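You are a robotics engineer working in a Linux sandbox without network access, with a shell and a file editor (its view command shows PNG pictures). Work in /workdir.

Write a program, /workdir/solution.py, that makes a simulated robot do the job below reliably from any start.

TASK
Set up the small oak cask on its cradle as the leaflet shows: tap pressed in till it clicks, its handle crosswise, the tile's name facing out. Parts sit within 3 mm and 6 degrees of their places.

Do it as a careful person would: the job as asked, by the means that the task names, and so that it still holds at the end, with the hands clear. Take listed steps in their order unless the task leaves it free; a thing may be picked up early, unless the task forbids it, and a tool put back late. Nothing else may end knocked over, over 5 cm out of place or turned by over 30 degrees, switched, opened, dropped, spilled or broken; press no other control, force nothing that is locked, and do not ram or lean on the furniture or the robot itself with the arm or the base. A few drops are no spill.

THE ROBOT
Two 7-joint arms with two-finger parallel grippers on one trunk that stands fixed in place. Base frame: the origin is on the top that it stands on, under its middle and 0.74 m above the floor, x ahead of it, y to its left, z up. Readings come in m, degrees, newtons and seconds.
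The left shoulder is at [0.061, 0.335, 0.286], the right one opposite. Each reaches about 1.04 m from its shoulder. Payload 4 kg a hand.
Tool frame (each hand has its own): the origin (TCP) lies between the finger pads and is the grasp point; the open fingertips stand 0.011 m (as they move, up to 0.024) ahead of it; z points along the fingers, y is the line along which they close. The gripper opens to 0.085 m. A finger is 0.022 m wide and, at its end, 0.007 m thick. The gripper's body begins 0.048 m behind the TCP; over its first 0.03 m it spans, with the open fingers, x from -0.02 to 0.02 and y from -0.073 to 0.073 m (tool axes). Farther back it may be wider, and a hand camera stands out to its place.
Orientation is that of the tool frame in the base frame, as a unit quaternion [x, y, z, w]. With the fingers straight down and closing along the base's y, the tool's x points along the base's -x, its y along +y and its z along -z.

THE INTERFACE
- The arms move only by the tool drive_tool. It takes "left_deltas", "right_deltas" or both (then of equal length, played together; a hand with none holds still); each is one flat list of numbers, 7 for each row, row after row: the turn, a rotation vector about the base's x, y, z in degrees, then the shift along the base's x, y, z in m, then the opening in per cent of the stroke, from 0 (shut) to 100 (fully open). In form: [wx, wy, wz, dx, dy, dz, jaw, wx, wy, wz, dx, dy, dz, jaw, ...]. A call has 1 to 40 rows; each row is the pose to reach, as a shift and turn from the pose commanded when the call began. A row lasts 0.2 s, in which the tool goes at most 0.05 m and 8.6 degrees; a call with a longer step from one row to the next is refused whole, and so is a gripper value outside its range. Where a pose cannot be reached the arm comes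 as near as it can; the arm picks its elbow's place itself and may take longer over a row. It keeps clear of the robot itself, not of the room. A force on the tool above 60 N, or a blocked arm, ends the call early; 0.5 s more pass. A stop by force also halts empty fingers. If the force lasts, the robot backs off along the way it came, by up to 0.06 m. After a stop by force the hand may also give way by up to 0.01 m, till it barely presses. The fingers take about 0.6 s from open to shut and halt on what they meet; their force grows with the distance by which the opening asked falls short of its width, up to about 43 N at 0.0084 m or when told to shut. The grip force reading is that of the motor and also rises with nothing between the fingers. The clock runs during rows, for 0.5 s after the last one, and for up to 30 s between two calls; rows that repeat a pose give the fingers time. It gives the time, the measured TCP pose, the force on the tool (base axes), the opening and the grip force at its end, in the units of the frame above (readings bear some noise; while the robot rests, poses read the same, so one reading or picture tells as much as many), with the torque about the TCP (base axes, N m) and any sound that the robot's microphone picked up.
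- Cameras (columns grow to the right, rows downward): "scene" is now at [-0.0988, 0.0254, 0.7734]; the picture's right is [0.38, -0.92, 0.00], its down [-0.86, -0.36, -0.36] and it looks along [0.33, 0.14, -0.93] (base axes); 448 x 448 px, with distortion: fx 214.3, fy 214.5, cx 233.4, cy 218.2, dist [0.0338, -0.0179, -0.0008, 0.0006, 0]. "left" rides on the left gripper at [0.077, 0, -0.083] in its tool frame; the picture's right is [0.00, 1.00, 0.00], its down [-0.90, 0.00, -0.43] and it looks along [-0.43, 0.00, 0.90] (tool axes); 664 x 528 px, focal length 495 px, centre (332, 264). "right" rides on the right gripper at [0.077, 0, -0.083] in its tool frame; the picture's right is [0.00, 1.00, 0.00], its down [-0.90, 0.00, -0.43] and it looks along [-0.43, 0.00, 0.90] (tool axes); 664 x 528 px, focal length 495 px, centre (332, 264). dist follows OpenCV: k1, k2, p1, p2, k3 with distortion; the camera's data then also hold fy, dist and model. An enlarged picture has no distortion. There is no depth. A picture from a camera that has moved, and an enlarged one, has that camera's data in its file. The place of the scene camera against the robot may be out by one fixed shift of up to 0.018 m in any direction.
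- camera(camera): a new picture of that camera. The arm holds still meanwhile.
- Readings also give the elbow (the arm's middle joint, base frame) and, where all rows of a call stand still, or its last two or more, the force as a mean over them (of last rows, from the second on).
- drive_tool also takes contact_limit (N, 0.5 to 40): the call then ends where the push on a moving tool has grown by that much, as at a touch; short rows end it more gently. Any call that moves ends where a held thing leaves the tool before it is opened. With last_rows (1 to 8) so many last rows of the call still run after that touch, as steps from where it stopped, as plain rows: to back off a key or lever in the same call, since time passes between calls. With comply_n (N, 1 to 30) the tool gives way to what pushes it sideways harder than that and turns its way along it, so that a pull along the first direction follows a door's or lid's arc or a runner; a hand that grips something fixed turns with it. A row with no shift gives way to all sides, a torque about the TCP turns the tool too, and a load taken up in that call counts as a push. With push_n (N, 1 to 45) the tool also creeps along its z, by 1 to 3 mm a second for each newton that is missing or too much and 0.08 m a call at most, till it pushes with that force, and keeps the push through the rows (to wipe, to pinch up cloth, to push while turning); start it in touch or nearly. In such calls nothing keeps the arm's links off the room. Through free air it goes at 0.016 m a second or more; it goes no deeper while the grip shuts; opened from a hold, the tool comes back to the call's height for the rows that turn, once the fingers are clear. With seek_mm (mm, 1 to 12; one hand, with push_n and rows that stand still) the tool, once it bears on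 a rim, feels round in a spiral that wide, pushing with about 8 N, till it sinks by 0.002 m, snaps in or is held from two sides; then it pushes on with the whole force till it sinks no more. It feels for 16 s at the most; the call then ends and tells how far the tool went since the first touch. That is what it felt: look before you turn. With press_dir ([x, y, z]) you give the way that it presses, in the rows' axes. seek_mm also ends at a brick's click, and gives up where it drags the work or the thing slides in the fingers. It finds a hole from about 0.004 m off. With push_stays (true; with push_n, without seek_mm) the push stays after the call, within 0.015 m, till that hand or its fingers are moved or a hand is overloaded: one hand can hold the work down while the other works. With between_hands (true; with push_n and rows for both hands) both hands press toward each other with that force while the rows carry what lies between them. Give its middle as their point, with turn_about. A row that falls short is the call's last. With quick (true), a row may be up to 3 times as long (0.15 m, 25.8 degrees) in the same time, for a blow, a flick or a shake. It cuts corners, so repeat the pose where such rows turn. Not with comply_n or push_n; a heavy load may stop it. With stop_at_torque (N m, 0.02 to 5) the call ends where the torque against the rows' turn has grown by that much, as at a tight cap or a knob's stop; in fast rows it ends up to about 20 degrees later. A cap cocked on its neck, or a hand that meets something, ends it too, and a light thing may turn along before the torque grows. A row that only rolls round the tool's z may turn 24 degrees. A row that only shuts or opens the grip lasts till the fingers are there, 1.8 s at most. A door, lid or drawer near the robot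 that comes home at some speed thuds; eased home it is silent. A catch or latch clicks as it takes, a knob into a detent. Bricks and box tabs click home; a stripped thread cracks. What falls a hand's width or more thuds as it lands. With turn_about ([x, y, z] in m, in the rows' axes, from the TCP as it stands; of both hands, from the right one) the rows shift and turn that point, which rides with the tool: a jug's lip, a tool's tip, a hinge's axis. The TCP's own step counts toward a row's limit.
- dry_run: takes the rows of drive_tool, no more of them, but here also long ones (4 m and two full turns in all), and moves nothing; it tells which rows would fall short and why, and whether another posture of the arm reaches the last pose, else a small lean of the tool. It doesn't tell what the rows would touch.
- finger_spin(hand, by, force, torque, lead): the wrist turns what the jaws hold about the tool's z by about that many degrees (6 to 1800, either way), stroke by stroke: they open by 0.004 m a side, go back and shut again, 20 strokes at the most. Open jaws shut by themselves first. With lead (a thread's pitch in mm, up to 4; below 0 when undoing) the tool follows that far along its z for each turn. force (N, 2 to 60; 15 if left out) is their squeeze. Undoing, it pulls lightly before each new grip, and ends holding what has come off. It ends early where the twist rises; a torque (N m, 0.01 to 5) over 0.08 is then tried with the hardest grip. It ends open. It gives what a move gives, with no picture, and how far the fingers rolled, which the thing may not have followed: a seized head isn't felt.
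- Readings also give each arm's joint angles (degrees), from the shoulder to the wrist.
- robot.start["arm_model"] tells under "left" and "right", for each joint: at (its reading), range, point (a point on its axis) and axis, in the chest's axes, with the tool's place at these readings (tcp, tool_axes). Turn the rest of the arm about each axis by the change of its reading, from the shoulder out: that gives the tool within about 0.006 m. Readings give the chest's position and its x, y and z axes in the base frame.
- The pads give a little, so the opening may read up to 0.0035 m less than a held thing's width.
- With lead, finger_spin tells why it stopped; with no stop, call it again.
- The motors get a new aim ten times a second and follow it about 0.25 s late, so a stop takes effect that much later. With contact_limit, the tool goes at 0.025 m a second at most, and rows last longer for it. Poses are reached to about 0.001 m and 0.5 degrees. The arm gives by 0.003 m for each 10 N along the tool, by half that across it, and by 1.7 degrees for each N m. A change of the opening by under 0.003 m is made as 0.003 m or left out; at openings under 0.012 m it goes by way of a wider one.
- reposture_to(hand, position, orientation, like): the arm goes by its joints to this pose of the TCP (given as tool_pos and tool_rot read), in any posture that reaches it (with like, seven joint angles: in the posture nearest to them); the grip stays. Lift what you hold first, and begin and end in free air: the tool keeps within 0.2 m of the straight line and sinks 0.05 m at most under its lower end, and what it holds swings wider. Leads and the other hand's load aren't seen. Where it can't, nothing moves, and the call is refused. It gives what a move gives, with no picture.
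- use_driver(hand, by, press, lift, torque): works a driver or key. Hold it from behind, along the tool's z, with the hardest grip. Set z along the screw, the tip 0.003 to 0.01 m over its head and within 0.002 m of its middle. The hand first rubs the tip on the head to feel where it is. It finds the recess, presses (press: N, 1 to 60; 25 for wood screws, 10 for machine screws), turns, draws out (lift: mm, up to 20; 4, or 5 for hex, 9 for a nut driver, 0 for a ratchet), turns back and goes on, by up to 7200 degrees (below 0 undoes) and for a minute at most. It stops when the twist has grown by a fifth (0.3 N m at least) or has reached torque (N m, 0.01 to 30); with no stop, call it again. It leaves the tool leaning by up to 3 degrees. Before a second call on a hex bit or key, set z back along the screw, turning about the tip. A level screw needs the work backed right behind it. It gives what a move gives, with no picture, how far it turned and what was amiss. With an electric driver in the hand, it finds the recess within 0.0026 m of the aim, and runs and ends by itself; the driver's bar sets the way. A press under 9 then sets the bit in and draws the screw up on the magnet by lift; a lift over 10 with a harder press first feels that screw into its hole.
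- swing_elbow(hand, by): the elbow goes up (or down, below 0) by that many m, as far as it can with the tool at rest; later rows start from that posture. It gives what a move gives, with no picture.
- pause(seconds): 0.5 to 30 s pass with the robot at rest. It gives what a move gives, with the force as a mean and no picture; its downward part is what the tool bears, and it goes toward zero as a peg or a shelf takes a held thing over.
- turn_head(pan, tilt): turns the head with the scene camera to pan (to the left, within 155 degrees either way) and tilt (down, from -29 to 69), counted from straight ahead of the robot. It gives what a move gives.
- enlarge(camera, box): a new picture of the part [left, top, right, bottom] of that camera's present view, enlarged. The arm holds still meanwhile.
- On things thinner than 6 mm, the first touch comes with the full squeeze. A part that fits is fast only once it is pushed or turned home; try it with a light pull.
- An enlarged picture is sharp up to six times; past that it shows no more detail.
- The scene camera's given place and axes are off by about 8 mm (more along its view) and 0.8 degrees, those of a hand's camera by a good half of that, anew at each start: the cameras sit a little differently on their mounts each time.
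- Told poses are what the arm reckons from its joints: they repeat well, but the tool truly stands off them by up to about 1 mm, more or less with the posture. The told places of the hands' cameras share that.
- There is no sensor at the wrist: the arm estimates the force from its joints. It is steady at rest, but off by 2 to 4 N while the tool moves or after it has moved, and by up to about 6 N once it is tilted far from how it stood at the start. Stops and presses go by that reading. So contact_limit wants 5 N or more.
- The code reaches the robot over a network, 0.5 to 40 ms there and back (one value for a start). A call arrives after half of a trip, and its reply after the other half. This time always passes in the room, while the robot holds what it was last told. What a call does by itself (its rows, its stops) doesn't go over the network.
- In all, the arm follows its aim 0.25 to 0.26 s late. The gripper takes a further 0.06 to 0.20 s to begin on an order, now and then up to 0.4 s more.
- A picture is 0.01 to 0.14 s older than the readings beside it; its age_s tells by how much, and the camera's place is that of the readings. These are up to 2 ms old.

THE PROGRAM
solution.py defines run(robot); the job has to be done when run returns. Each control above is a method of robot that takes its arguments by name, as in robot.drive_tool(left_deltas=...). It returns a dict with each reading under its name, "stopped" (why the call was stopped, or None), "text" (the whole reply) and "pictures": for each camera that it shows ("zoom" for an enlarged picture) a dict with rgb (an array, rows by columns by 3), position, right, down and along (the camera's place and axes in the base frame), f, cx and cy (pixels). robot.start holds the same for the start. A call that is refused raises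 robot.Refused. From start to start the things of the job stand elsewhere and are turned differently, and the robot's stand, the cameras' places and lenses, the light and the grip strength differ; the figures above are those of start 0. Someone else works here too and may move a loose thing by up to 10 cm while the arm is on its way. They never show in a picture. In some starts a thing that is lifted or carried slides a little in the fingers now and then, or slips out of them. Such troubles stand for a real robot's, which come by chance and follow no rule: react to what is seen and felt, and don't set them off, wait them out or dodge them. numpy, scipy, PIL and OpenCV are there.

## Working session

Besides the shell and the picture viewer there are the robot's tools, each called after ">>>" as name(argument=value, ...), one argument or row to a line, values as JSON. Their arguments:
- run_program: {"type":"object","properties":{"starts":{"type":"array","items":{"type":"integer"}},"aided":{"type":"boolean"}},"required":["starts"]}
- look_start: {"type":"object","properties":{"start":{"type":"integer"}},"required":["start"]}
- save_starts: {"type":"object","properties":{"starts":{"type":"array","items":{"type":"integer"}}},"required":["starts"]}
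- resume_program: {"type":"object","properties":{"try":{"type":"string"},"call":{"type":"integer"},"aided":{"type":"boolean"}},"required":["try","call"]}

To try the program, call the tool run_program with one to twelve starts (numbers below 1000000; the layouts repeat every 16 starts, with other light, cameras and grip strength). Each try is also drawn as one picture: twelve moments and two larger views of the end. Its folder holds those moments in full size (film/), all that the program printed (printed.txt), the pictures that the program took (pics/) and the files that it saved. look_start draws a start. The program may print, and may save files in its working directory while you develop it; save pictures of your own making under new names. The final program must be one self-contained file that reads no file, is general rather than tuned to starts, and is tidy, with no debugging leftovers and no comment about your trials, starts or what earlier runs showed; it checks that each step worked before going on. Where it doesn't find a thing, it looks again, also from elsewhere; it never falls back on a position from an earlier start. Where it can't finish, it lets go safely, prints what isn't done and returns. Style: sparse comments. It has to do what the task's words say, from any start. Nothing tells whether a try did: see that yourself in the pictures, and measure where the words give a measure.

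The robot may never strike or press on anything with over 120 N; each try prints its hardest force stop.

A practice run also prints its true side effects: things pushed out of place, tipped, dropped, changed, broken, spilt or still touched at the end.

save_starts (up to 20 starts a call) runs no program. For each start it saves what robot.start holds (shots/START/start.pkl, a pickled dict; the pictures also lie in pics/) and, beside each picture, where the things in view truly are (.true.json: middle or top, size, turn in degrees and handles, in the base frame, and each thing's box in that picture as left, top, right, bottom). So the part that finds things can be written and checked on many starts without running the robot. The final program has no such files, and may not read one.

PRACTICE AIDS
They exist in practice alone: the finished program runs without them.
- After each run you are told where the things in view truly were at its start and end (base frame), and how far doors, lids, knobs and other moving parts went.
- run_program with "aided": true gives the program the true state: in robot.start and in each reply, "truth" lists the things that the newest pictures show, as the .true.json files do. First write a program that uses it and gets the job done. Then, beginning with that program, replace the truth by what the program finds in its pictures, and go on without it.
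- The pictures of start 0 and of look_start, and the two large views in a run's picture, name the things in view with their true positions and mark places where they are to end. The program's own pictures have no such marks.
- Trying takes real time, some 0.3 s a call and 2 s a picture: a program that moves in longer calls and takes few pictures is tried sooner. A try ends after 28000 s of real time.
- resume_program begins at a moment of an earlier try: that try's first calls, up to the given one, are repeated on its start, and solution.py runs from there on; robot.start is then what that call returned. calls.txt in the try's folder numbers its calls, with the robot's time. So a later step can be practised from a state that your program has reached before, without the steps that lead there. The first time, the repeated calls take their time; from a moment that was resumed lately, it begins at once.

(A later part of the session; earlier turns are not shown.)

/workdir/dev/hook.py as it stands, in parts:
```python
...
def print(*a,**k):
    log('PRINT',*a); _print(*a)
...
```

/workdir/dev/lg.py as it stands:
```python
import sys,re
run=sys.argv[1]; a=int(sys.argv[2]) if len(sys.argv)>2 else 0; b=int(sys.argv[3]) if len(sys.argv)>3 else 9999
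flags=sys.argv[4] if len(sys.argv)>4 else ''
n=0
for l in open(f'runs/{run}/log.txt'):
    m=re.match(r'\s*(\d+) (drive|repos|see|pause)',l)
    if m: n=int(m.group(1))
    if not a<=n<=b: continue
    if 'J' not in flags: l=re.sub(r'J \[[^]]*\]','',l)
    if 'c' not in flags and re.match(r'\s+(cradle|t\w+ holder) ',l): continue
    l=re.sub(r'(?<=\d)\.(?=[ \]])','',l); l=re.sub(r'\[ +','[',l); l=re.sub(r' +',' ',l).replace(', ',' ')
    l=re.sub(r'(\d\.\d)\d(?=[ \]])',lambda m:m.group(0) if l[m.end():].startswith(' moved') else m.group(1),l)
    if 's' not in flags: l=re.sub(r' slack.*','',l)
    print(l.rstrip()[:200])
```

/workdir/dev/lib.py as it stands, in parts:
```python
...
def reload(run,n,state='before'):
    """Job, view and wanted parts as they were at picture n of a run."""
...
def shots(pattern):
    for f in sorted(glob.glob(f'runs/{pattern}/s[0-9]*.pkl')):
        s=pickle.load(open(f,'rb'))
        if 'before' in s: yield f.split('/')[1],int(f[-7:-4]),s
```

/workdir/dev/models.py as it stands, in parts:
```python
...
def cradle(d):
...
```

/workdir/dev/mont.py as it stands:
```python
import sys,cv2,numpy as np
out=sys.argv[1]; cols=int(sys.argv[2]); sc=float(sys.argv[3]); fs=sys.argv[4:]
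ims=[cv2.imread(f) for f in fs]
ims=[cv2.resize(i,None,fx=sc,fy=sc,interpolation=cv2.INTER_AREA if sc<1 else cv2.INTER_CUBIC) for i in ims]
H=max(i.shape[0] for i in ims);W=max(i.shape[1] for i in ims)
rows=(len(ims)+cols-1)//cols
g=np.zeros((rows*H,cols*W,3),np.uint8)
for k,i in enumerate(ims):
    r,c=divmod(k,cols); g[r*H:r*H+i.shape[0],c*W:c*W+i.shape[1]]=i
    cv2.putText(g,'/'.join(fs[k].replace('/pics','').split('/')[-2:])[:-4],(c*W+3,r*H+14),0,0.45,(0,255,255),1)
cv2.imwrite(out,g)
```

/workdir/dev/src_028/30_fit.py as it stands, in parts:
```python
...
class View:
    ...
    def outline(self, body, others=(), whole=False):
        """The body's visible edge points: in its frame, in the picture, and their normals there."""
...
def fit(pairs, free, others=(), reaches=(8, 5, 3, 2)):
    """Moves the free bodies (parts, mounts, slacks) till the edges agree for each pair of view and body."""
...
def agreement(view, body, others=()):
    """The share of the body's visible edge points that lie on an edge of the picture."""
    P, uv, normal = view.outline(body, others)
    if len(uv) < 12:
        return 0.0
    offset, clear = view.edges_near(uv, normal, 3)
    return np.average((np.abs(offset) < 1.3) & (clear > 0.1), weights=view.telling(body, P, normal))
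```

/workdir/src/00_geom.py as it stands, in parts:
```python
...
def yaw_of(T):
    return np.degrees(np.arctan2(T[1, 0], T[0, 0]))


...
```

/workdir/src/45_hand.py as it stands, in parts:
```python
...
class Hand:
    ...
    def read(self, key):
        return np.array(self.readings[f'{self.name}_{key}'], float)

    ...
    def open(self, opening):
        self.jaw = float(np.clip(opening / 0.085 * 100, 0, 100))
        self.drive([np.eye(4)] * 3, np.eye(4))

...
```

```bash
cd /workdir && cat > dev/t34.py <<'EOF'
exec(open('dev/lib.py').read())
last=None
for run,n,s in shots(sys.argv[1]):
    if 'handle' not in s['wanted']: continue
    par=s['after']['handle']['parent']
    if par=='tap holder': continue
    j,v,w=reload(run,n,'after')
    h=j.handle
    y0=yaw_of(h.place)-yaw_of(j.cradle.place)
    h.prior=h.T; h.sigma=h.sigma*[1,1,1,1,1,10]
    fit([(v,h)],[h],j.parts,(3,2,2))
    y1=yaw_of(h.place)-yaw_of(j.cradle.place)
    if run!=last: print('\n'+run[-3:],end=' '); last=run
    w=lambda y:(y+45)%90-45
    print(f'{n}{par[0]} {w(y0):.1f}/{w(y1):.1f}',end=' | ')
EOF
python3 dev/t34.py '036*'; echo; python3 dev/lg.py 036_start128 122 152 | cut -c1-170
```

```text
128 141l -0.0/0.0 | 143l -0.5/-0.5 | 149t -0.5/-0.4 | 158t -0.5/-0.5 | 230t -3.5/-4.5 | 
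129 128l -0.3/-0.3 | 130l -0.4/-0.5 | 136t 0.1/0.2 | 145t -0.0/0.1 | 217t 0.1/0.0 | 
130 137l -0.1/-0.2 | 139l -0.4/-0.5 | 145t -0.7/-0.7 | 154t -0.5/-0.5 | 225t 3.4/3.6 | 
131 130l -0.3/-0.3 | 132l -0.2/-0.2 | 138t -0.5/-0.6 | 147t -0.0/-0.0 | 
132 129l 0.1/0.1 | 131l -0.3/-0.3 | 137t -0.4/-0.4 | 146t -0.4/-0.4 | 217t -0.5/-0.7 | 
133 129l -0.1/-0.1 | 131l 0.4/0.4 | 137t 0.2/0.2 | 147t -0.3/-0.3 | 220t -0.6/-0.8 | 
134 135l -0.3/-0.2 | 137l 0.0/0.0 | 141l -0.4/-0.4 | 145l -0.5/-0.5 | 151t -0.8/-0.7 | 161t -0.5/-0.4 | 234t -0.6/-0.8 | 
135 129l -0.7/-0.8 | 131l -0.5/-0.5 | 141l 35.8/35.8 | 
136 141l -0.7/-0.8 | 143l -0.1/0.0 | 149t -0.4/-0.3 | 158t -0.1/-0.1 | 231t -0.5/-0.7 | 
137 127l -0.2/-0.2 | 129l -0.0/-0.0 | 135t 0.0/0.1 | 144t 0.1/0.1 | 231t 0.2/0.1 | 
138 128l 0.0/0.2 | 130l -0.5/-0.6 | 136t -0.4/-0.4 | 145t -0.5/-0.6 | 218t -0.6/-0.8 | 
139 135l 0.3/0.4 | 137l 0.5/0.3 | 143t 0.3/0.4 | 152t 0.2/0.3 | 224t 0.7/0.6 | 
 122 drive l [241.2 268.8 108.5] [235.1 85 183.9] F [0.8 9.6 0.9] [-2.3 -1.7 44.5] w 0.0 g 35.3
 123 drive l [242 267.8 108.4] [235 84.8 183.7] F [-0.8 17.6 0.9] [0.0 -4.1 44.4] w 0.0 g 34.4
 124 drive l [242.6 267.6 108.6] [234.6 85.4 183.2] F [0.0 24.5 -0.8] [-2.2 -10.6 48.4] w 0.0 g 34.8
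 125 drive l [240.8 266.4 109.1] [235.6 85.1 184.1] F [-2.2 28.4 3.5] [-0.3 -17.6 47.6] w 0.0 g 35.2 heard: snap
 126 drive l [237.9 267.5 109.4] [235.4 84.6 184 ] F [2.3 3.1 0.2] [-0.2 -2.0 39.4] w 0.0 g 35.2
 127 drive l [247.9 282.3 134.9] F [-0.2 0.0 -2.2] [-0.2 -2.4 39.4] w 0.0 g 32.5
 128 drive l [247.9 282.3 135 ] F [-0.2 0.0 -2.2] [-0.3 -2.4 39.4] w 29.9 g 0.1
129 see l
 cask 0.47 moved [-0.0 -0.8 -0.0 -0.0 -0.8 0.0] seat [-0.0 0.8 -0.0 0.0 -1.0 -0.0]
 tap 0.81 moved [1.2 0.2 -0.0 1.3 0.4 -0.2] seat [0.3 0.0 0.1 0.5 0.5 -0.3]
== fit_part handle 129
== take handle 129
== plan handle 129
 plan: side 17.0 -0.0 lean 15.0 roll 0.0
 130 drive l [248.3 282.6 290.8] F [-0.2 1.4 -0.7] [-0.3 -2.5 39.4] w 29.9 g 0.1
 131 repos l [260.6 453.5 289.7] F [-0.1 0.6 -0.3] [-1.6 -2.9 40.0] w 29.9 g 0.1
 132 drive l [259.5 453.1 111 ] F [-0.1 0.5 0.0] [-1.6 -3.0 40.0] w 29.9 g 0.1
133 see l
 handle 0.98 moved [-0.4 0.3 0.0 -0.0 0.4 -0.2] seat [0.0 0.0 0.0 -0.0 0.4 0.1]
 134 drive l [256 452.2 96.1] F [0.3 0.8 -0.5] [-1.6 -3.0 40.0] w 16.1 g 0.1
 135 drive l [247.7 449.9 61.8] F [0.7 0.3 1.1] [-1.5 -2.8 39.9] w 16.1 g 0.0
136 see l
 handle 0.96 moved [-0.7 0.2 -0.0 0.2 0.7 0.1] seat [-0.4 -0.2 0.0 0.2 1.2 0.3]
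 137 drive l [247.7 449.9 61.9] F [0.6 0.2 1.1] [-1.6 -2.8 40.0] w 9.9 g 44.5
 138 drive l [247.8 449.9 87.2] F [0.1 -0.7 -1.0] [-1.5 -2.7 40.0] w 9.9 g 44.6
== hold_down 138
 139 drive r [235.1 84.4 183.6] F [0.1 -0.7 -1.0] [-1.5 -2.1 42.9] w 71.5 g 28.6
== set_in handle 139
 140 drive l [238.8 234.6 185.9] F [-0.1 1.0 -0.6] [-1.5 -2.6 43.0] w 9.9 g 44.8
141 see l
 cask 0.86 moved [0.6 -0.0 -0.0 0.4 1.3 -0.1 ] seat [0.4 0.7 -0.0 0.4 0.2 -0.3]
 tap 0.83 moved [-0.8 0.0 0.6 -1.6 -0.2 0.3] seat [-0.3 -0.1 -0.0 0.2 -0.1 0.1]
 handle 0.85 moved [0.5 -0.6 -1 -0.2 -0.6 0.5] inhand [8.1 -0.0 51.6]
 142 drive l [241.5 235.9 164.1] F [0.6 -0.4 1.8] [-1.6 -2.9 43.4] w 9.9 g 44.6
143 see l
 cask 0.68 moved [-0.2 -0.3 -0.0 0.0 0.3 -0.0] seat [0.4 0.8 -0.1 0.5 0.6 -0.4]
 tap 0.86 moved [0.2 -0.3 0.0 -0.4 -0.1 0.3] seat [-0.3 -0.2 -0.0 0.1 -0.4 0.5]
 handle 0.85 moved [-0.0 0.0 0.1 -0.0 -0.0 0.1 ] inhand [8.0 -0.0 51.8]
 144 drive l [242 236.6 159 ] F [1.1 0.8 -0.1] [-1.5 -2.8 43.1] w 9.9 g 44.7
 145 drive l [241.8 236.1 150.1] F [0.0 0.6 0.2] [-1.5 -2.7 43.1] w 9.9 g 44.5
 146 drive l [241.8 236.2 148.5] F [0.5 1.6 -0.7] [-1.4 -2.8 43.1] w 9.9 g 44.3
 147 drive l [241.8 236.2 148.5] F [1.3 0.9 1.4] [-1.4 -2.9 43.2] w 13.6 g 0.0
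 148 drive l [252 236.1 187.6] F [-0.4 1.3 0.1] [-1.4 -2.8 43.2] w 13.6 g 0.1
149 see l
 cask 0.84 moved [0.1 -0.0 0.0 0.1 -0.5 -0.0] seat [0.4 0.6 -0.0 0.7 0.0 -0.4]
 tap 0.86 moved [-0.0 0.3 0.5 1.2 0.3 -0.0] seat [-0.3 -0.4 0.0 0.8 -0.2 0.5]
 handle 0.97 moved [-0.9 -0.9 1.7 -1.8 -0.4 -0.9] seat [-1.0 -0.5 0.4 -0.8 -0.1 -0.5]
== hold_down 149
== press_home handle 149
 150 drive l [241.6 236.2 191.9] F [0.6 1.4 -0.2] [-0.8 -3.2 43.4] w 0.0 g 36.0
 151 drive l [234.7 236 163.2] F [0.6 0.9 -0.2] [-1.0 -3.1 43.3] w 0.0 g 36.3
 152 drive l [234.5 236 157.1] F [-0.7 1.0 3.2] [-0.8 -1.7 43.1] w 0.0 g 35.2
```

```bash
cd /workdir && python3 dev/lg.py 036_start128 153 180 | cut -c1-170 | grep -v "^==" | head -40; for n in 128 129 130 132 133 134 136 137 138 139; do echo -n "$n: "; grep -E "^== (centre_cask|inspect|fit_part bung)" runs/036_start$n/log.txt | awk '{printf "%s@%s ",$2,$NF}'; echo; done
```

```text
 153 drive l [234.5 235.7 156.6] [235.2 84.9 183.6] F [0.1 2.6 9.0] [-1.5 -1.3 44.5] w 0.0 g 34.9
 154 drive l [234 236.6 155.8] [235 85.3 183.3] F [-2.3 1.7 19.6] [1.1 -1.8 44.3] w 0.0 g 34.8
 155 drive l [232.1 237.1 158.4] [235.7 84.7 184.1] F [1.1 0.6 -0.7] [-1.1 -3.2 48.7] w 0.0 g 36.0
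 156 drive l [242 235.9 192.9] F [-0.8 0.3 0.1] [0.4 -1.9 49.1] w 0.0 g 35.7
 157 drive l [242 235.8 193 ] F [-0.6 0.3 -0.1] [0.7 -2.3 48.1] w 16.1 g 0.1
158 see l
 cask 0.88 moved [0.0 0.5 -0 -0.3 -0.4 0.2] seat [0.2 0.9 -0.0 0.3 -0.4 -0.2]
 tap 0.83 moved [-0.3 -0.4 -0.7 1.0 -0.2 0.0] seat [-0.3 -0.5 0.0 1.4 -0.1 0.3]
 handle 0.89 moved [0.3 0.4 -0.9 -0.1 0.2 0.0] seat [-1.0 -0.3 0.2 0.0 -0.1 -0.6 ]
 159 drive r [235.7 82.1 183.9] F [-0.6 0.3 -0.1] [1.2 0.0 31.6] w 70.8 g 23.5
 160 drive r [236.3 79.8 185.8] F [-0.6 0.3 -0.1] [3.0 -0.8 19.4] w 67.2 g 13.5
 161 drive r [235.9 76.8 184.7] F [-0.6 0.3 -0.1] [-0.3 -3.8 3.9] w 65.5 g 4.9 STOP stopped in row 4 (right hand): the held thing left the tool; the commanded pose is now
 162 drive r [235.8 76.8 209 ] F [-0.6 0.3 0.0] [0.3 -3.4 -1.5] w 61.6 g 0.0 STOP stopped in row 2 (right hand): the held thing left the tool; the commanded pose is now t
 163 repos r [399.6 -250 300 ] F [-0.6 0.3 -0.1] [-0.8 -0.4 0.1] w 64.9 g 0.1
 164 drive l [242.1 235.9 192.8] F [-0.6 0.3 -0.1] [-0.8 -0.4 0.1] w 85.1 g 0.1
 165 drive l [241.4 235.7 290.8] F [1.2 0.6 -0.9] [-0.9 -0.4 0.0] w 85.1 g 0.1
 166 repos l [358 169.9 290 ] F [-0.5 0.9 -1.2] [-0.8 -0.3 0.1] w 85.1 g 0.0
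167 see l
 cask 0.98 moved [-1.1 0.4 -0.1 -0.2 1.1 0.1] seat [0.1 1.0 -0.2 0.0 0.7 0.0]
 plan: side 47.0 60.0 lean 15.0 roll 0.0
 168 repos l [238 513 289.7] F [0.5 0.8 -0.6] [-0.8 -0.3 0.0] w 85.1 g 0.0
 169 drive l [238.3 513.3 103.9] F [1.2 0.9 0.1] [-0.8 -0.3 0.0] w 85.1 g 0.0
170 see l
 bung 0.92 moved [-0.1 -0.4 -0.0 -0.0 0.1 -0 ] seat [0.0 0.1 -0.0 -0.0 0.1 0 ]
 171 drive l [236.8 511 88.9] F [0.3 0.1 0.7] [-0.8 -0.3 0.0] w 47.1 g 0.1
 172 drive l [229.8 504.4 55.5] F [2.1 0.7 0.6] [-0.9 -0.3 0.0] w 47.1 g 0.1
173 see l
 bung 0.88 moved [0.0 0.5 -0.1 0.2 -0.1 0.1 ] seat [-0.1 0.0 -0.2 0.1 0.0 -0 ]
 174 drive l [229.8 504.4 55.6] F [0.3 0.4 0.4] [-0.8 -0.3 0.1] w 28.8 g 44.9
 175 drive l [230.1 504.6 80.4] F [1.0 0.5 -0.5] [-0.9 -0.3 0.1] w 28.8 g 45.1
 176 drive l [240.1 125.5 252.5] F [0.2 1.2 0.0] [-0.8 -0.3 0.1] w 28.8 g 45.0
177 see l
 cask 0.91 moved [0.4 -0.0 0.0 -0.0 -0.5 0.2 ] seat [0.1 1.6 -0.1 0.0 0.1 0.0]
 bung 0.83 moved [0.7 -1.0 0.1 -0.7 -0.3 -0.0] inhand [5.8 0 41.4]
 178 drive l [239 124.8 228.4] F [0.2 0.6 -1.0] [-0.9 -0.3 0.1] w 28.8 g 45.5
179 see l
 cask 0.77 moved [0.3 0.1 0.0 0.0 0.1 -0.0] seat [0.2 1.7 -0.1 0.0 0.2 0.0]
 bung 0.82 moved [0.1 -0.6 0.1 0.0 0.0 -0.0] inhand [6.0 0.0 41.2]
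 180 drive l [238.9 124.7 223.6] F [0.3 0.6 0.0] [-0.9 -0.2 0.1] w 28.8 g 44.6
128: centre_cask@158 inspect@158 fit_part@167 centre_cask@225 inspect@225 
129: centre_cask@145 inspect@145 fit_part@153 centre_cask@212 inspect@212 
130: centre_cask@154 inspect@154 fit_part@162 centre_cask@220 inspect@220 
132: centre_cask@146 inspect@146 fit_part@154 centre_cask@212 inspect@212 
133: centre_cask@147 inspect@147 fit_part@156 centre_cask@215 inspect@215 
134: centre_cask@161 inspect@161 fit_part@170 centre_cask@229 inspect@229 
136: centre_cask@158 inspect@158 fit_part@167 centre_cask@226 inspect@226 
137: centre_cask@144 inspect@144 fit_part@153 centre_cask@226 inspect@226 
138: centre_cask@145 inspect@145 fit_part@154 centre_cask@213 inspect@213 
139: centre_cask@152 inspect@152 fit_part@161 centre_cask@219 inspect@219 
```

```bash
cd /workdir && cat > dev/t35.py <<'EOF'
exec(open('dev/lib.py').read())
last=None
for run,n,s in shots(sys.argv[1]):
    if s['after']['handle']['parent']!='tap': continue
    j,v,w=reload(run,n,'after')
    h=j.handle
    if len(v.outline(h,j.parts)[0])<40: continue
    h.prior=h.T; h.sigma=np.r_[[.001]*3,np.radians([2,2,15])]
    fit([(v,h)],[h],j.parts,(4,3,2,2))
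    y1=yaw_of(h.place)-yaw_of(j.cradle.place)
    if run!=last: print('\n'+run,end=' '); last=run
    w=lambda y:(y+45)%90-45
    print(f'{n} {w(y1):.1f} ({agreement(v,h,j.parts):.2f})',end=' | ')
EOF
python3 dev/t35.py '036*'; python3 dev/t35.py '028*'
```

```text
036_start128 149 -0.4 (0.96) | 158 -0.5 (0.90) | 167 -4.3 (0.88) | 208 -4.1 (0.95) | 229 -4.5 (0.90) | 230 -4.5 (0.85) | 
036_start129 136 0.2 (0.76) | 145 0.1 (0.81) | 153 -0.1 (0.78) | 216 -0.0 (0.74) | 217 0.0 (0.76) | 
036_start130 145 -0.8 (0.78) | 154 -0.5 (0.91) | 162 3.6 (0.90) | 203 3.9 (0.91) | 205 3.8 (0.89) | 211 3.8 (0.92) | 220 4.0 (0.92) | 224 3.6 (0.87) | 225 3.6 (0.89) | 
036_start131 138 -0.6 (0.97) | 147 -0.0 (0.92) | 156 -0.6 (0.90) | 202 -1.5 (0.19) | 204 -3.9 (0.23) | 207 -2.2 (0.24) | 210 -0.1 (0.19) | 
036_start132 137 -0.4 (0.82) | 146 -0.4 (0.94) | 154 -0.7 (0.87) | 216 -0.6 (0.89) | 217 -0.7 (0.89) | 
036_start133 137 0.2 (0.87) | 147 -0.3 (0.96) | 156 -0.7 (0.87) | 219 -0.9 (0.84) | 220 -0.8 (0.84) | 
036_start134 151 -0.7 (0.80) | 161 -0.4 (0.88) | 170 -0.9 (0.91) | 233 -0.8 (0.95) | 234 -0.8 (0.97) | 
036_start136 149 -0.3 (0.88) | 158 -0.1 (0.91) | 167 -0.9 (0.90) | 185 -0.5 (0.90) | 230 -0.9 (0.89) | 231 -0.8 (0.87) | 
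036_start137 135 0.1 (0.84) | 144 0.1 (0.92) | 153 0.0 (0.87) | 209 0.1 (0.95) | 211 0.2 (0.90) | 217 -0.1 (0.93) | 226 0.3 (0.93) | 230 0.1 (0.83) | 231 0.1 (0.89) | 
036_start138 136 -0.4 (0.95) | 145 -0.6 (0.96) | 154 -1.0 (0.92) | 164 -0.6 (0.96) | 166 -0.8 (0.95) | 172 -0.7 (0.94) | 184 -0.4 (0.94) | 196 -0.9 (0.95) | 198 -0.8 (0.95) | 204 -0.9 (0.95) | 213 -0.8 (0.95) | 217 -0.7 (0.92) | 218 -0.8 (0.93) | 
036_start139 143 0.4 (0.82) | 152 0.3 (0.84) | 161 0.6 (0.82) | 223 0.6 (0.86) | 224 0.6 (0.81) | 
028_start46 135 -0.0 (0.92) | 144 0.3 (0.91) | 153 -0.5 (0.80) | 157 -0.2 (0.87) | 164 -0.5 (0.78) | 168 -0.1 (0.92) | 175 -0.6 (0.82) | 179 -0.1 (0.92) | 186 -0.4 (0.82) | 190 -0.1 (0.89) | 236 -0.0 (0.87) | 238 -0.2 (0.91) | 244 -0.3 (0.90) | 253 -0.3 (0.90) | 257 -0.6 (0.80) | 261 -0.1 (0.89) | 268 -0.5 (0.81) | 272 -0.1 (0.87) | 279 -0.5 (0.81) | 283 -0.1 (0.90) | 290 -0.4 (0.78) | 294 -0.0 (0.89) | 298 -0.2 (0.89) | 302 0.1 (0.96) | 306 -0.4 (0.79) | 310 -0.1 (0.88) | 317 -0.4 (0.87) | 318 -0.5 (0.87) | 
028_start58 139 -0.6 (0.82) | 148 -1.3 (0.95) | 157 -1.3 (0.82) | 161 -1.0 (0.93) | 168 -1.2 (0.88) | 172 -1.0 (0.92) | 179 -1.2 (0.89) | 183 -1.0 (0.92) | 190 -1.4 (0.85) | 194 -1.0 (0.93) | 208 -1.3 (0.92) | 216 -1.3 (0.97) | 228 -1.5 (1.00) | 262 -1.4 (0.84) | 266 -1.0 (0.93) | 273 -1.3 (0.87) | 277 -1.1 (0.91) | 284 -1.2 (0.89) | 288 -1.0 (0.93) | 295 -1.3 (0.92) | 299 -1.1 (0.92) | 303 -1.1 (0.88) | 307 -1.2 (0.97) | 311 -1.4 (0.80) | 315 -1.1 (0.90) | 322 -1.4 (0.84) | 326 -1.1 (0.95) | 333 -1.4 (0.87) | 337 -1.0 (0.91) | 344 -1.1 (0.90) | 348 -1.0 (0.89) | 352 -1.1 (0.88) | 356 -1.2 (0.96) | 360 -1.5 (0.83) | 364 -1.1 (0.91) | 371 -1.2 (0.91) | 375 -1.1 (0.94) | 382 -1.3 (0.88) | 386 -0.9 (0.88) | 393 -1.3 (0.82) | 397 -1.0 (0.91) | 401 -1.0 (0.88) | 405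 -1.1 (0.95) | 409 -1.5 (0.82) | 413 -1.0 (0.88) | 420 -1.5 (0.86) | 421 -1.3 (0.90) | 
028_start59 149 0.2 (0.91) | 158 0.1 (0.96) | 167 -0.5 (0.95) | 171 -0.2 (0.92) | 178 -0.6 (0.92) | 182 -0.1 (0.88) | 189 -0.5 (0.93) | 193 -0.2 (0.91) | 200 -0.5 (0.95) | 204 -0.2 (0.97) | 270 -0.5 (0.93) | 274 -0.3 (0.96) | 281 -0.6 (0.95) | 285 -0.3 (0.94) | 293 -0.5 (0.92) | 297 -0.4 (0.93) | 304 -0.5 (0.91) | 308 -0.2 (0.93) | 312 -0.1 (0.97) | 316 -0.1 (0.94) | 320 -0.5 (0.93) | 324 -0.3 (0.94) | 331 -0.6 (0.93) | 335 -0.2 (0.94) | 342 -0.6 (0.95) | 346 -0.2 (0.94) | 353 -0.5 (0.92) | 357 -0.1 (0.94) | 361 -0.1 (1.00) | 365 -0.3 (0.95) | 369 -0.6 (0.93) | 373 -0.1 (0.91) | 380 -0.6 (0.92) | 384 -0.2 (0.92) | 391 -0.5 (0.92) | 395 -0.2 (0.94) | 402 -0.6 (0.92) | 406 -0.3 (0.91) | 410 -0.1 (0.98) | 414 -0.1 (0.94) | 418 -0.5 (0.95) | 422 -0.1 (0.94) | 429 -0.6 (0.92) | 433 -0.3 (0.93) | 440 -0.5 (0.93) | 444 -0.1 (0.94) | 451 -0.5 (0.95) | 455 -0.1 (0.94) | 459 -0.1 (0.97) | 463 -0.2 (0.96) | 467 -0.5 (0.90) | 471 -0.3 (0.95) | 478 -0.5 (0.93) | 482 -0.1 (0.97) | 489 -0.5 (0.93) | 493 -0.2 (0.91) | 500 -0.6 (0.93) | 504 -0.2 (0.96) | 508 -0.1 (0.97) | 
028_start60 139 -0.2 (0.88) | 148 -0.0 (0.91) | 157 -0.3 (0.93) | 161 -0.1 (0.97) | 168 -0.3 (0.90) | 172 -0.2 (0.99) | 179 -0.2 (0.86) | 183 -0.1 (0.99) | 190 -0.2 (0.86) | 194 -0.1 (0.99) | 261 -0.3 (0.83) | 265 -0.0 (0.99) | 272 -0.1 (0.91) | 276 -0.1 (0.99) | 283 -0.3 (0.87) | 287 -0.2 (0.99) | 294 -0.4 (0.95) | 298 -0.1 (0.97) | 302 -0.2 (0.91) | 306 -0.1 (0.95) | 310 -0.3 (0.83) | 314 -0.1 (0.98) | 321 -0.3 (0.89) | 325 -0.1 (0.99) | 332 -0.3 (0.80) | 336 -0.2 (0.97) | 343 -0.2 (0.93) | 347 -0.1 (0.99) | 351 -0.1 (0.92) | 355 -0.1 (0.95) | 359 -0.3 (0.86) | 363 -0.1 (1.00) | 370 -0.2 (0.88) | 374 -0.1 (0.97) | 381 -0.4 (0.96)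 | 385 -0.1 (1.00) | 392 -0.4 (0.96) | 396 -0.2 (0.99) | 400 -0.0 (0.90) | 404 -0.2 (0.93) | 408 -0.2 (0.92) | 409 -0.3 (0.96) | 
028_start61 138 -0.4 (0.74) | 147 -0.5 (0.92) | 156 -0.4 (0.83) | 160 -0.1 (0.86) | 167 -0.4 (0.83) | 171 -0.2 (0.95) | 178 -0.2 (0.84) | 182 -0.2 (0.95) | 189 -0.4 (0.90) | 193 -0.2 (0.89) | 264 -0.5 (0.87) | 268 -0.3 (0.96) | 275 -0.6 (0.82) | 279 -0.4 (0.93) | 286 -0.4 (0.85) | 290 -0.3 (0.89) | 297 -0.5 (0.85) | 301 -0.3 (0.88) | 305 -0.4 (0.91) | 309 -0.3 (0.93) | 313 -0.4 (0.93) | 317 -0.4 (0.86) | 324 -0.4 (0.84) | 328 -0.3 (0.89) | 335 -0.4 (0.89) | 339 -0.3 (0.95) | 346 -0.6 (0.90) | 350 -0.4 (0.87) | 354 -0.4 (0.89) | 358 -0.4 (0.95) | 362 -0.5 (0.80) | 366 -0.3 (0.83) | 373 -0.4 (0.82) | 377 -0.3 (0.84) | 384 -0.5 (0.85) | 388 -0.4 (0.87) | 395 -0.3 (0.81) | 399 -0.4 (0.87) | 403 -0.4 (0.89) | 407 -0.4 (0.93) | 411 -0.5 (0.84) | 415 -0.3 (0.89) | 422 -0.5 (0.85) | 426 -0.3 (0.87) | 433 -0.6 (0.84) | 437 -0.3 (0.85) | 444 -0.4 (0.86) | 448 -0.3 (0.87) | 452 -0.4 (0.90) | 456 -0.3 (0.96) | 460 -0.4 (0.84) | 464 -0.3 (0.85) | 472 -0.4 (0.84) | 476 -0.2 (0.90) | 483 -0.6 (0.81) | 487 -0.2 (0.87) | 494 -0.5 (0.81) | 498 -0.3 (0.86) | 502 -0.4 (0.88) | 
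028_start62 138 -0.0 (0.96) | 147 0.4 (0.95) | 156 -0.1 (0.94) | 160 0.2 (0.90) | 167 -0.1 (0.95) | 171 0.2 (0.83) | 178 -0.1 (0.93) | 182 0.3 (0.86) | 189 -0.1 (0.93) | 193 0.0 (0.80) | 260 -0.1 (0.93) | 264 0.1 (0.82) | 271 -0.1 (0.93) | 275 0.1 (0.85) | 282 -0.1 (0.96) | 286 0.2 (0.86) | 293 -0.1 (0.95) | 297 0.1 (0.86) | 301 -0.1 (0.91) | 305 0.3 (0.96) | 309 -0.2 (0.93) | 313 0.1 (0.81) | 320 -0.2 (0.92) | 324 0.2 (0.85) | 331 -0.2 (0.93) | 335 0.2 (0.88) | 342 -0.2 (0.91) | 346 0.1 (0.82) | 350 0.0 (0.89) | 354 0.2 (0.98) | 358 -0.1 (0.93) | 362 0.2 (0.82) | 369 -0.2 (0.96) | 373 0.1 (0.81) | 380 -0.2 (0.91) | 384 0.1 (0.82) | 391 -0.2 (0.95) | 395 0.0 (0.78) | 399 0.1 (0.88) | 403 0.4 (0.93) | 407 -0.1 (0.95) | 411 0.2 (0.82) | 418 -0.3 (0.91) | 422 0.1 (0.81) | 429 -0.2 (0.96) | 430 -0.1 (0.96) | 
028_start63 136 -0.0 (0.84) | 145 -0.4 (0.84) | 154 -0.6 (0.82) | 158 -0.4 (0.81) | 166 -0.6 (0.82) | 170 -0.4 (0.83) | 177 -0.7 (0.83) | 181 -0.5 (0.81) | 188 -0.7 (0.83) | 192 -0.4 (0.77) | 238 -0.3 (0.92) | 240 -0.6 (0.94) | 246 -0.5 (0.91) | 255 -0.7 (0.92) | 259 -0.6 (0.83) | 263 -0.5 (0.80) | 270 -0.5 (0.80) | 274 -0.5 (0.78) | 281 -0.5 (0.84) | 285 -0.5 (0.81) | 292 -0.6 (0.83) | 296 -0.5 (0.80) | 300 -0.4 (0.89) | 304 -0.3 (0.96) | 308 -0.5 (0.82) | 312 -0.3 (0.83) | 319 -0.5 (0.79) | 323 -0.2 (0.82) | 331 -0.8 (0.78) | 335 -0.2 (0.82) | 342 -0.6 (0.81) | 346 -0.2 (0.79) | 350 -0.3 (0.89) | 354 -0.2 (0.96) | 358 -0.7 (0.80) | 362 -0.3 (0.77) | 369 -0.6 (0.81) | 373 -0.3 (0.82) | 380 -0.9 (0.81) | 384 -0.3 (0.79) | 391 -0.8 (0.77) | 395 -0.2 (0.80) | 399 -0.3 (0.84) | 403 -0.2 (0.97) | 408 -0.8 (0.80) | 412 -0.2 (0.80) | 419 -0.9 (0.80) | 423 -0.2 (0.79) | 430 -0.7 (0.84) | 431 -0.7 (0.84) | 
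028_start65 148 -0.2 (0.81) | 157 -0.5 (0.94) | 166 -0.9 (0.87) | 170 -0.8 (0.89) | 177 -0.9 (0.88) | 181 -0.8 (0.93) | 188 -0.9 (0.87) | 192 -0.7 (0.92) | 199 -0.8 (0.88) | 203 -0.9 (0.93) | 270 -0.9 (0.84) | 274 -0.9 (0.88) | 281 -0.8 (0.89) | 285 -0.7 (0.93) | 292 -0.8 (0.88) | 296 -0.7 (0.91) | 303 -0.8 (0.86) | 307 -0.6 (0.91) | 311 -0.7 (0.93) | 315 -0.8 (0.96) | 319 -1.0 (0.88) | 323 -0.5 (0.92) | 330 -0.9 (0.88) | 331 -0.9 (0.87) | 
028_start71 133 0.0 (0.99) | 142 0.2 (0.98) | 151 0.0 (0.84) | 155 0.2 (0.79) | 162 0.0 (0.93) | 166 0.4 (0.78) | 173 0.1 (0.93) | 177 0.4 (0.79) | 184 0.0 (0.95) | 188 0.3 (0.76) | 254 0.0 (0.95) | 255 0.0 (0.94) | 
028_start72 136 0.1 (0.90) | 145 0.8 (0.85) | 153 0.3 (0.88) | 157 0.8 (0.93) | 164 0.3 (0.90) | 168 0.9 (0.90) | 175 0.3 (0.86) | 179 0.9 (0.92) | 186 0.2 (0.96) | 190 0.8 (0.88) | 212 0.6 (1.00) | 224 0.2 (0.96) | 257 0.3 (0.88) | 261 0.7 (0.92) | 268 0.3 (0.90) | 272 0.8 (0.89) | 279 0.3 (0.90) | 283 0.7 (0.85) | 290 0.1 (0.93) | 294 0.8 (0.87) | 298 0.8 (0.93) | 302 0.6 (0.91) | 306 0.3 (0.91) | 310 0.8 (0.93) | 317 0.4 (0.90) | 321 0.7 (0.91) | 328 0.3 (0.93) | 332 0.6 (0.89) | 339 0.4 (0.90) | 343 0.8 (0.95) | 347 0.8 (0.90) | 351 0.5 (0.91) | 355 0.3 (0.93) | 356 0.4 (0.88) | 
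```

```bash
cd /workdir && for n in 128 129 130 132 134 137 138; do echo $n; awk '/^== centre_cask/{c++} c==1 && / drive r /{print}' runs/036_start$n/log.txt | head -5 | sed 's/F \[[^]]*\]/F/; s/J \[[^]]*\]//; s/stopped in row/row/; s/(right hand): the held thing//' | cut -c1-110; done; python3 dev/lg.py 036_start130 96 106 | grep " r " | cut -c1-120
```

```text
128
  159 drive r [235.7  82.1 183.9] F [1.2, 0.0, 31.6] w 70.8 g 23.5   
  160 drive r [236.3  79.8 185.8] F [3.0, -0.8, 19.4] w 67.2 g 13.5   
  161 drive r [235.9  76.8 184.7] F [-0.3, -3.8, 3.9] w 65.5 g 4.9  STOP row 4  left the tool; the commanded p
  162 drive r [235.8  76.8 209. ] F [0.3, -3.4, -1.5] w 61.6 g 0.0  STOP row 2  left the tool; the commanded p
  200 drive r [138.8 -29.9 107.5] F [0.6, -0.9, 2.4] w 64.9 g 0.0   
129
  146 drive r [335.  130.3 185.2] F [3.1, 0.7, 31.0] w 68.0 g 21.2   
  147 drive r [333.8 129.  187.1] F [-1.2, -2.1, 2.4] w 62.3 g 1.2  STOP row 4  left the tool; the commanded p
  148 drive r [333.7 128.6 196.6] F [-0.5, 0.1, 1.3] w 65.2 g 0.0  STOP row 1  left the tool; the commanded po
  187 drive r [186.8 -46.3 107.3] F [0.4, 1.3, 0.3] w 65.2 g 0.0   
  189 drive r [186.7 -46.1  92.3] F [-1.4, 0.2, -0.5] w 32.5 g 0.0   
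130
  155 drive r [335.7 131.  185.1] F [1.1, -0.1, 32.2] w 66.8 g 21.0   
  156 drive r [336.4 128.7 187.2] F [-2.0, -1.2, 3.2] w 60.7 g 1.2  STOP row 4  left the tool; the commanded p
  157 drive r [336.2 129.6 289.3] F [-1.5, 0.6, -0.4] w 64.0 g 0.0   
  195 drive r [114.8  -6.2 107.1] F [-2.2, 1.5, -0.4] w 64.0 g 0.1   
  197 drive r [114.3  -6.3  92.2] F [-2.2, 0.7, 0.3] w 33.3 g 0.0   
132
  147 drive r [285.2 133.4 185.9] F [0.8, -0.6, 33.0] w 66.6 g 19.9   
  148 drive r [284.2 131.5 187.1] F [-1.4, -1.0, 3.4] w 62.9 g 1.1  STOP row 4  left the tool; the commanded p
  149 drive r [284.7 131.  288.6] F [0.2, -0.2, -0.5] w 62.9 g 0.1   
  187 drive r [168.  -53.3 108. ] F [-1.0, -0.2, 0.4] w 62.9 g 0.0   
  189 drive r [167.7 -54.   92.2] F [0.0, 0.1, 0.4] w 32.6 g 0.1   
134
  162 drive r [285.1  82.8 184.2] F [1.5, 1.0, 30.5] w 68.3 g 27.6   
  163 drive r [285.1  81.4 184.7] F [3.3, 2.2, 16.7] w 67.2 g 22.4   
  164 drive r [284.8  78.3 186.2] F [1.2, -0.8, -0.1] w 63.9 g 0.5  STOP row 4  left the tool; the commanded p
  165 drive r [284.7  78.2 290.3] F [1.3, -1.8, -0.6] w 63.9 g 0.0   
  204 drive r [111.3 -71.5 107.7] F [0.0, -1.2, -0.9] w 63.9 g 0.1   
137
  145 drive r [283.9  82.  185.7] F [2.6, -1.8, 30.9] w 66.7 g 19.1   
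  146 drive r [282.2  78.3 187.4] F [-3.6, -3.1, 13.5] w 60.9 g 14.2  STOP row 4  left the tool; the commanded
  147 drive r [282.9  78.4 185.5] F [0.5, 0.0, 1.3] w 64.4 g 0.6  STOP row 1  left the tool; the commanded pos
  148 drive r [282.5  78.3 289.3] F [0.0, 0.4, -0.1] w 64.4 g 0.1   
  186 drive r [119.4 -24.4 107.5] F [-2.2, -2.0, -0.9] w 64.4 g 0.1   
138
  146 drive r [285.3  83.2 185.1] F [2.7, -0.7, 31.8] w 68.0 g 20.8   
  147 drive r [284.6  79.6 184.5] F [-1.2, -2.4, 7.0] w 65.9 g 12.6  STOP row 4  left the tool; the commanded 
  148 drive r [284.1  79.7 186.4] F [-0.2, -0.5, 0.5] w 62.3 g 0.1   
  149 drive r [284.1  80.1 219.2] F [0.0, -0.8, 0.6] w 65.2 g 0.1  STOP row 2  left the tool; the commanded po
  188 drive r [139.5 -95.6 105.2] F [0.0, 0.6, 0.6] w 65.2 g 0.1   
 96 drive r [335.2 125.1 246.3] F [1.1 1.8 -0.6] [-2.0 -0.1 0.9] w 63.5 g 0.1
 98 drive r [334.7 134.1 194.3] F [0.9 1.8 -0.5] [-2.7 0.3 -0.6] w 63.5 g 0.0
 99 drive r [335.8 134.6 187.1] F [0.9 1.8 -0.4] [-3.1 -0.9 6.1] w 64.5 g 2.1
 100 drive r [336 135.3 187.4] F [0.9 1.8 -0.6] [-2.8 -1.5 19.4] w 64.5 g 11.0
 101 drive r [335.9 134.7 185.9] F [0.9 1.7 -0.4] [-3.3 -5.4 30.7] w 66.0 g 17.4
 102 drive r [335.6 134.7 185.6] F [1.0 1.9 -0.4] [-4.7 -3.8 37.3] w 66.8 g 20.2
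 103 drive r [335.4 134.6 185.5] F [0.9 1.9 -0.4] [-4.9 -1.8 41.2] w 67.5 g 22.1
```

```bash
cd /workdir && for n in 136 137; do grep -n -B7 -m1 "TROUBLE" runs/036_start$n/log.txt | cut -c1-170; done
```

```text
89-  60 repos l [293.7 237.5 297.9] F [0.6, 0.3, 1.2] [-3.5, -1.6, -1.1] w 85.3 g 0.0 J [-11  -2 -10 114 -18  78 -58]  
90-  61 drive r [108.4  67.  197.9] F [0.7, 0.3, 1.3] [-0.2, 0.4, -1.2] w 24.5 g 0.0 J [ 24  60 -11 136 -85  79 104]  
91-62 see r slack [ 0.08  0.01 -0.08  0.    0.05  0.03]
92-      cask 0.53 moved [-1.17  1.64  0.    0.01  0.    0.5 ] 
93-  63 drive r [107.9  68.4 122.9] F [0.6, 0.2, 1.3] [-0.9, -0.4, 0.3] w 24.5 g 0.0 J [ 25  73  -9 130 -84  79 112]  
94-64 see r slack [0. 0. 0. 0. 0. 0.]
95-      cask 0.26 moved [0. 0. 0. 0. 0. 0.] 
96:!! TROUBLE in take_cask the cask is not where it was expected
311-      tile holder 0.77 moved [ 0.27 -0.25  0.    0.01  0.    0.27] 
312-      vent peg 0.84 moved [ 0.32 -0.04 -0.   -0.    0.15  0.27] seat [ 0.06  0.   -0.   -0.01  0.15 -0.  ]
313-  188 drive r [118.6 -23.5  92.2] F [-0.1, 1.1, 1.5] [-0.3, -0.1, -1.5] w 32.5 g 0.0 J [ 73  23  -8 128   6  30  90]  
314-  189 drive r [118.5 -23.5  57.3] F [-0.2, 1.1, 1.5] [0.8, -1.1, 0.5] w 32.5 g 0.1 J [ 74  28  -6 130   8  23  89]  
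315-190 see r slack [-0.03  0.02 -0.04 -0.01 -0.01 -0.  ]
316-      tile holder 0.47 moved [ 0.74 -0.06 -0.    0.   -0.   -0.12] 
317-      vent peg 0.13 moved [ 0.69 -0.15  0.    0.01 -0.15 -0.12] seat [ 0. -0.  0.  0. -0.  0.]
318:!! TROUBLE in take the vent peg is not where it was expected
```

```bash
cd /workdir && python3 dev/mont.py dev/m.png 3 0.8 runs/036_start136/v062.jpg runs/036_start136/v064.jpg runs/036_start136/v072.jpg runs/036_start137/v187.jpg runs/036_start137/v190.jpg runs/036_start137/v201.jpg; python3 dev/lg.py 036_start136 64 78 | grep -A1 see;  python3 dev/lg.py 036_start137 190 204 | grep -A1 see
```

```text
64 see r
 cask 0.26 moved [0 0 0 0 0 0]
--
69 see r
 cask 0.97 moved [1.7 -1.4 0.6 0.0 -0.1 -0.5]
--
75 see r
 cask 0.81 moved [-0.1 0.6 0.6 0.3 1.3 0.0]
--
77 see r
 cask 0.81 moved [1.3 -0.8 0.6 -0.0 -0.2 -0.1]
190 see r
 vent peg 0.13 moved [0.6 -0.1 0 0.0 -0.1 -0.1] seat [0 -0 0 0 -0 0]
--
194 see r
194 see r
 vent peg 0.50 moved [-0.0 0.0 0 -0.1 0.0 0 ] seat [0.0 0.0 -0 -0.1 0.0 0 ]
194 see r
 cask 0.89 moved [0.9 -0.7 0.1 0.0 0.2 -0.0] seat [-0.1 0.0 -0.0 0.0 -0 0.0]
--
194 see r
 vent peg 0.00 moved [0 0 0 0 0 0]
--
196 see r
196 see r
 vent peg 0.55 moved [-0.7 -0.1 0.0 0.4 -1.7 -0.0] seat [-0.6 -0.1 0.0 0.4 -1.7 0 ]
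196 see r
 cask 0.75 moved [-0.1 -0.0 0.0 -0.0 -0.0 0.0] seat [-0.2 0.0 -0.0 -0.0 0 0.0]
--
196 see r
 vent peg 0.00 moved [0 0 0 0 0 0]
--
198 see r
198 see r
 vent peg 0.69 moved [0.1 0.5 0.1 -1.0 0.1 0.0] seat [0.0 0.4 0.1 -1.0 0.1 0 ]
--
202 see r
 vent peg 0.66 moved [0.4 0.2 -0.0 0.1 -0.1 0.0] seat [0.2 0.4 0.0 -0.9 -0.0 -0 ][ WARN:0@0.011] global loadsave.cpp:275 findDecoder imread_('runs/036_start136/v072.jpg'): can't open/read file: check file path/integrity
[ WARN:0@0.015] global loadsave.cpp:275 findDecoder imread_('runs/036_start137/v201.jpg'): can't open/read file: check file path/integrity
Traceback (most recent call last):
  File "/workdir/dev/mont.py", line 4, in <module>
    ims=[cv2.resize(i,None,fx=sc,fy=sc,interpolation=cv2.INTER_AREA if sc<1 else cv2.INTER_CUBIC) for i in ims]
         ~~~~~~~~~~^^^^^^^^^^^^^^^^^^^^^^^^^^^^^^^^^^^^^^^^^^^^^^^^^^^^^^^^^^^^^^^^^^^^^^^^^^^^^^
cv2.error: OpenCV(4.12.0) /io/opencv/modules/imgproc/src/resize.cpp:4208: error: (-215:Assertion failed) !ssize.empty() in function 'resize'
```

View /workdir/dev/m.png

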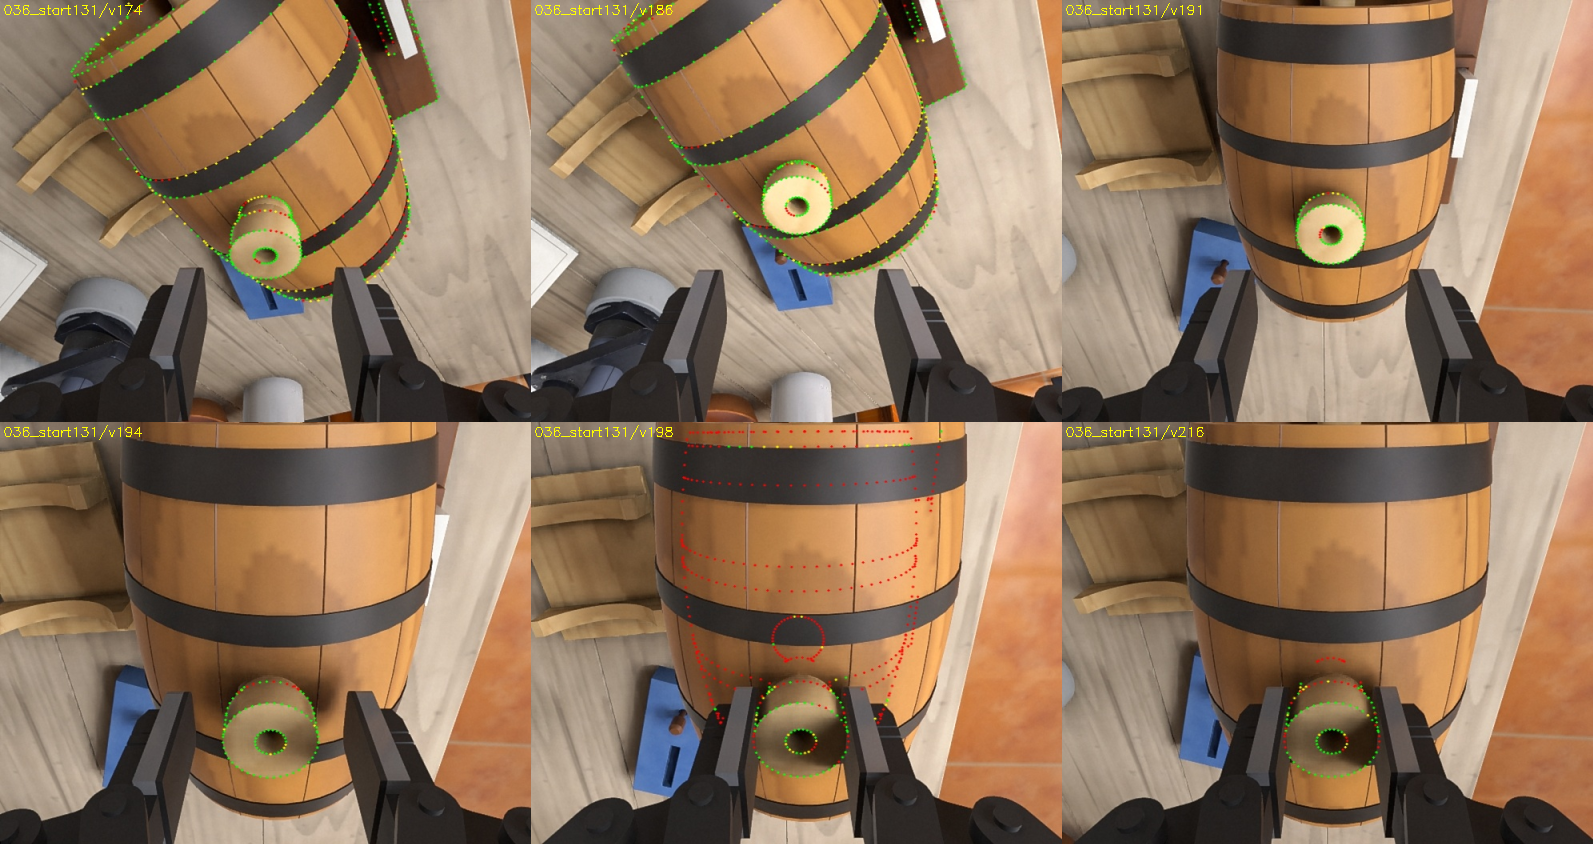

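```bash
cd /workdir && python3 dev/mont.py dev/m.png 3 0.7 runs/036_start136/v062.jpg runs/036_start136/v064.jpg runs/036_start136/v077.jpg runs/036_start137/v187.jpg runs/036_start137/v190.jpg runs/036_start137/v205.jpg;  python3 dev/lg.py 036_start137 202 206 | grep -A1 see
```

```text
202 see r
 vent peg 0.66 moved [0.4 0.2 -0.0 0.1 -0.1 0.0] seat [0.2 0.4 0.0 -0.9 -0.0 -0 ]
--
205 see r
 vent peg 0.97 moved [-0.1 -1.0 0.9 0.1 0.1 -0.0] seat [-0.1 -0.8 1.0 -0.8 0.0 -0 ]
```

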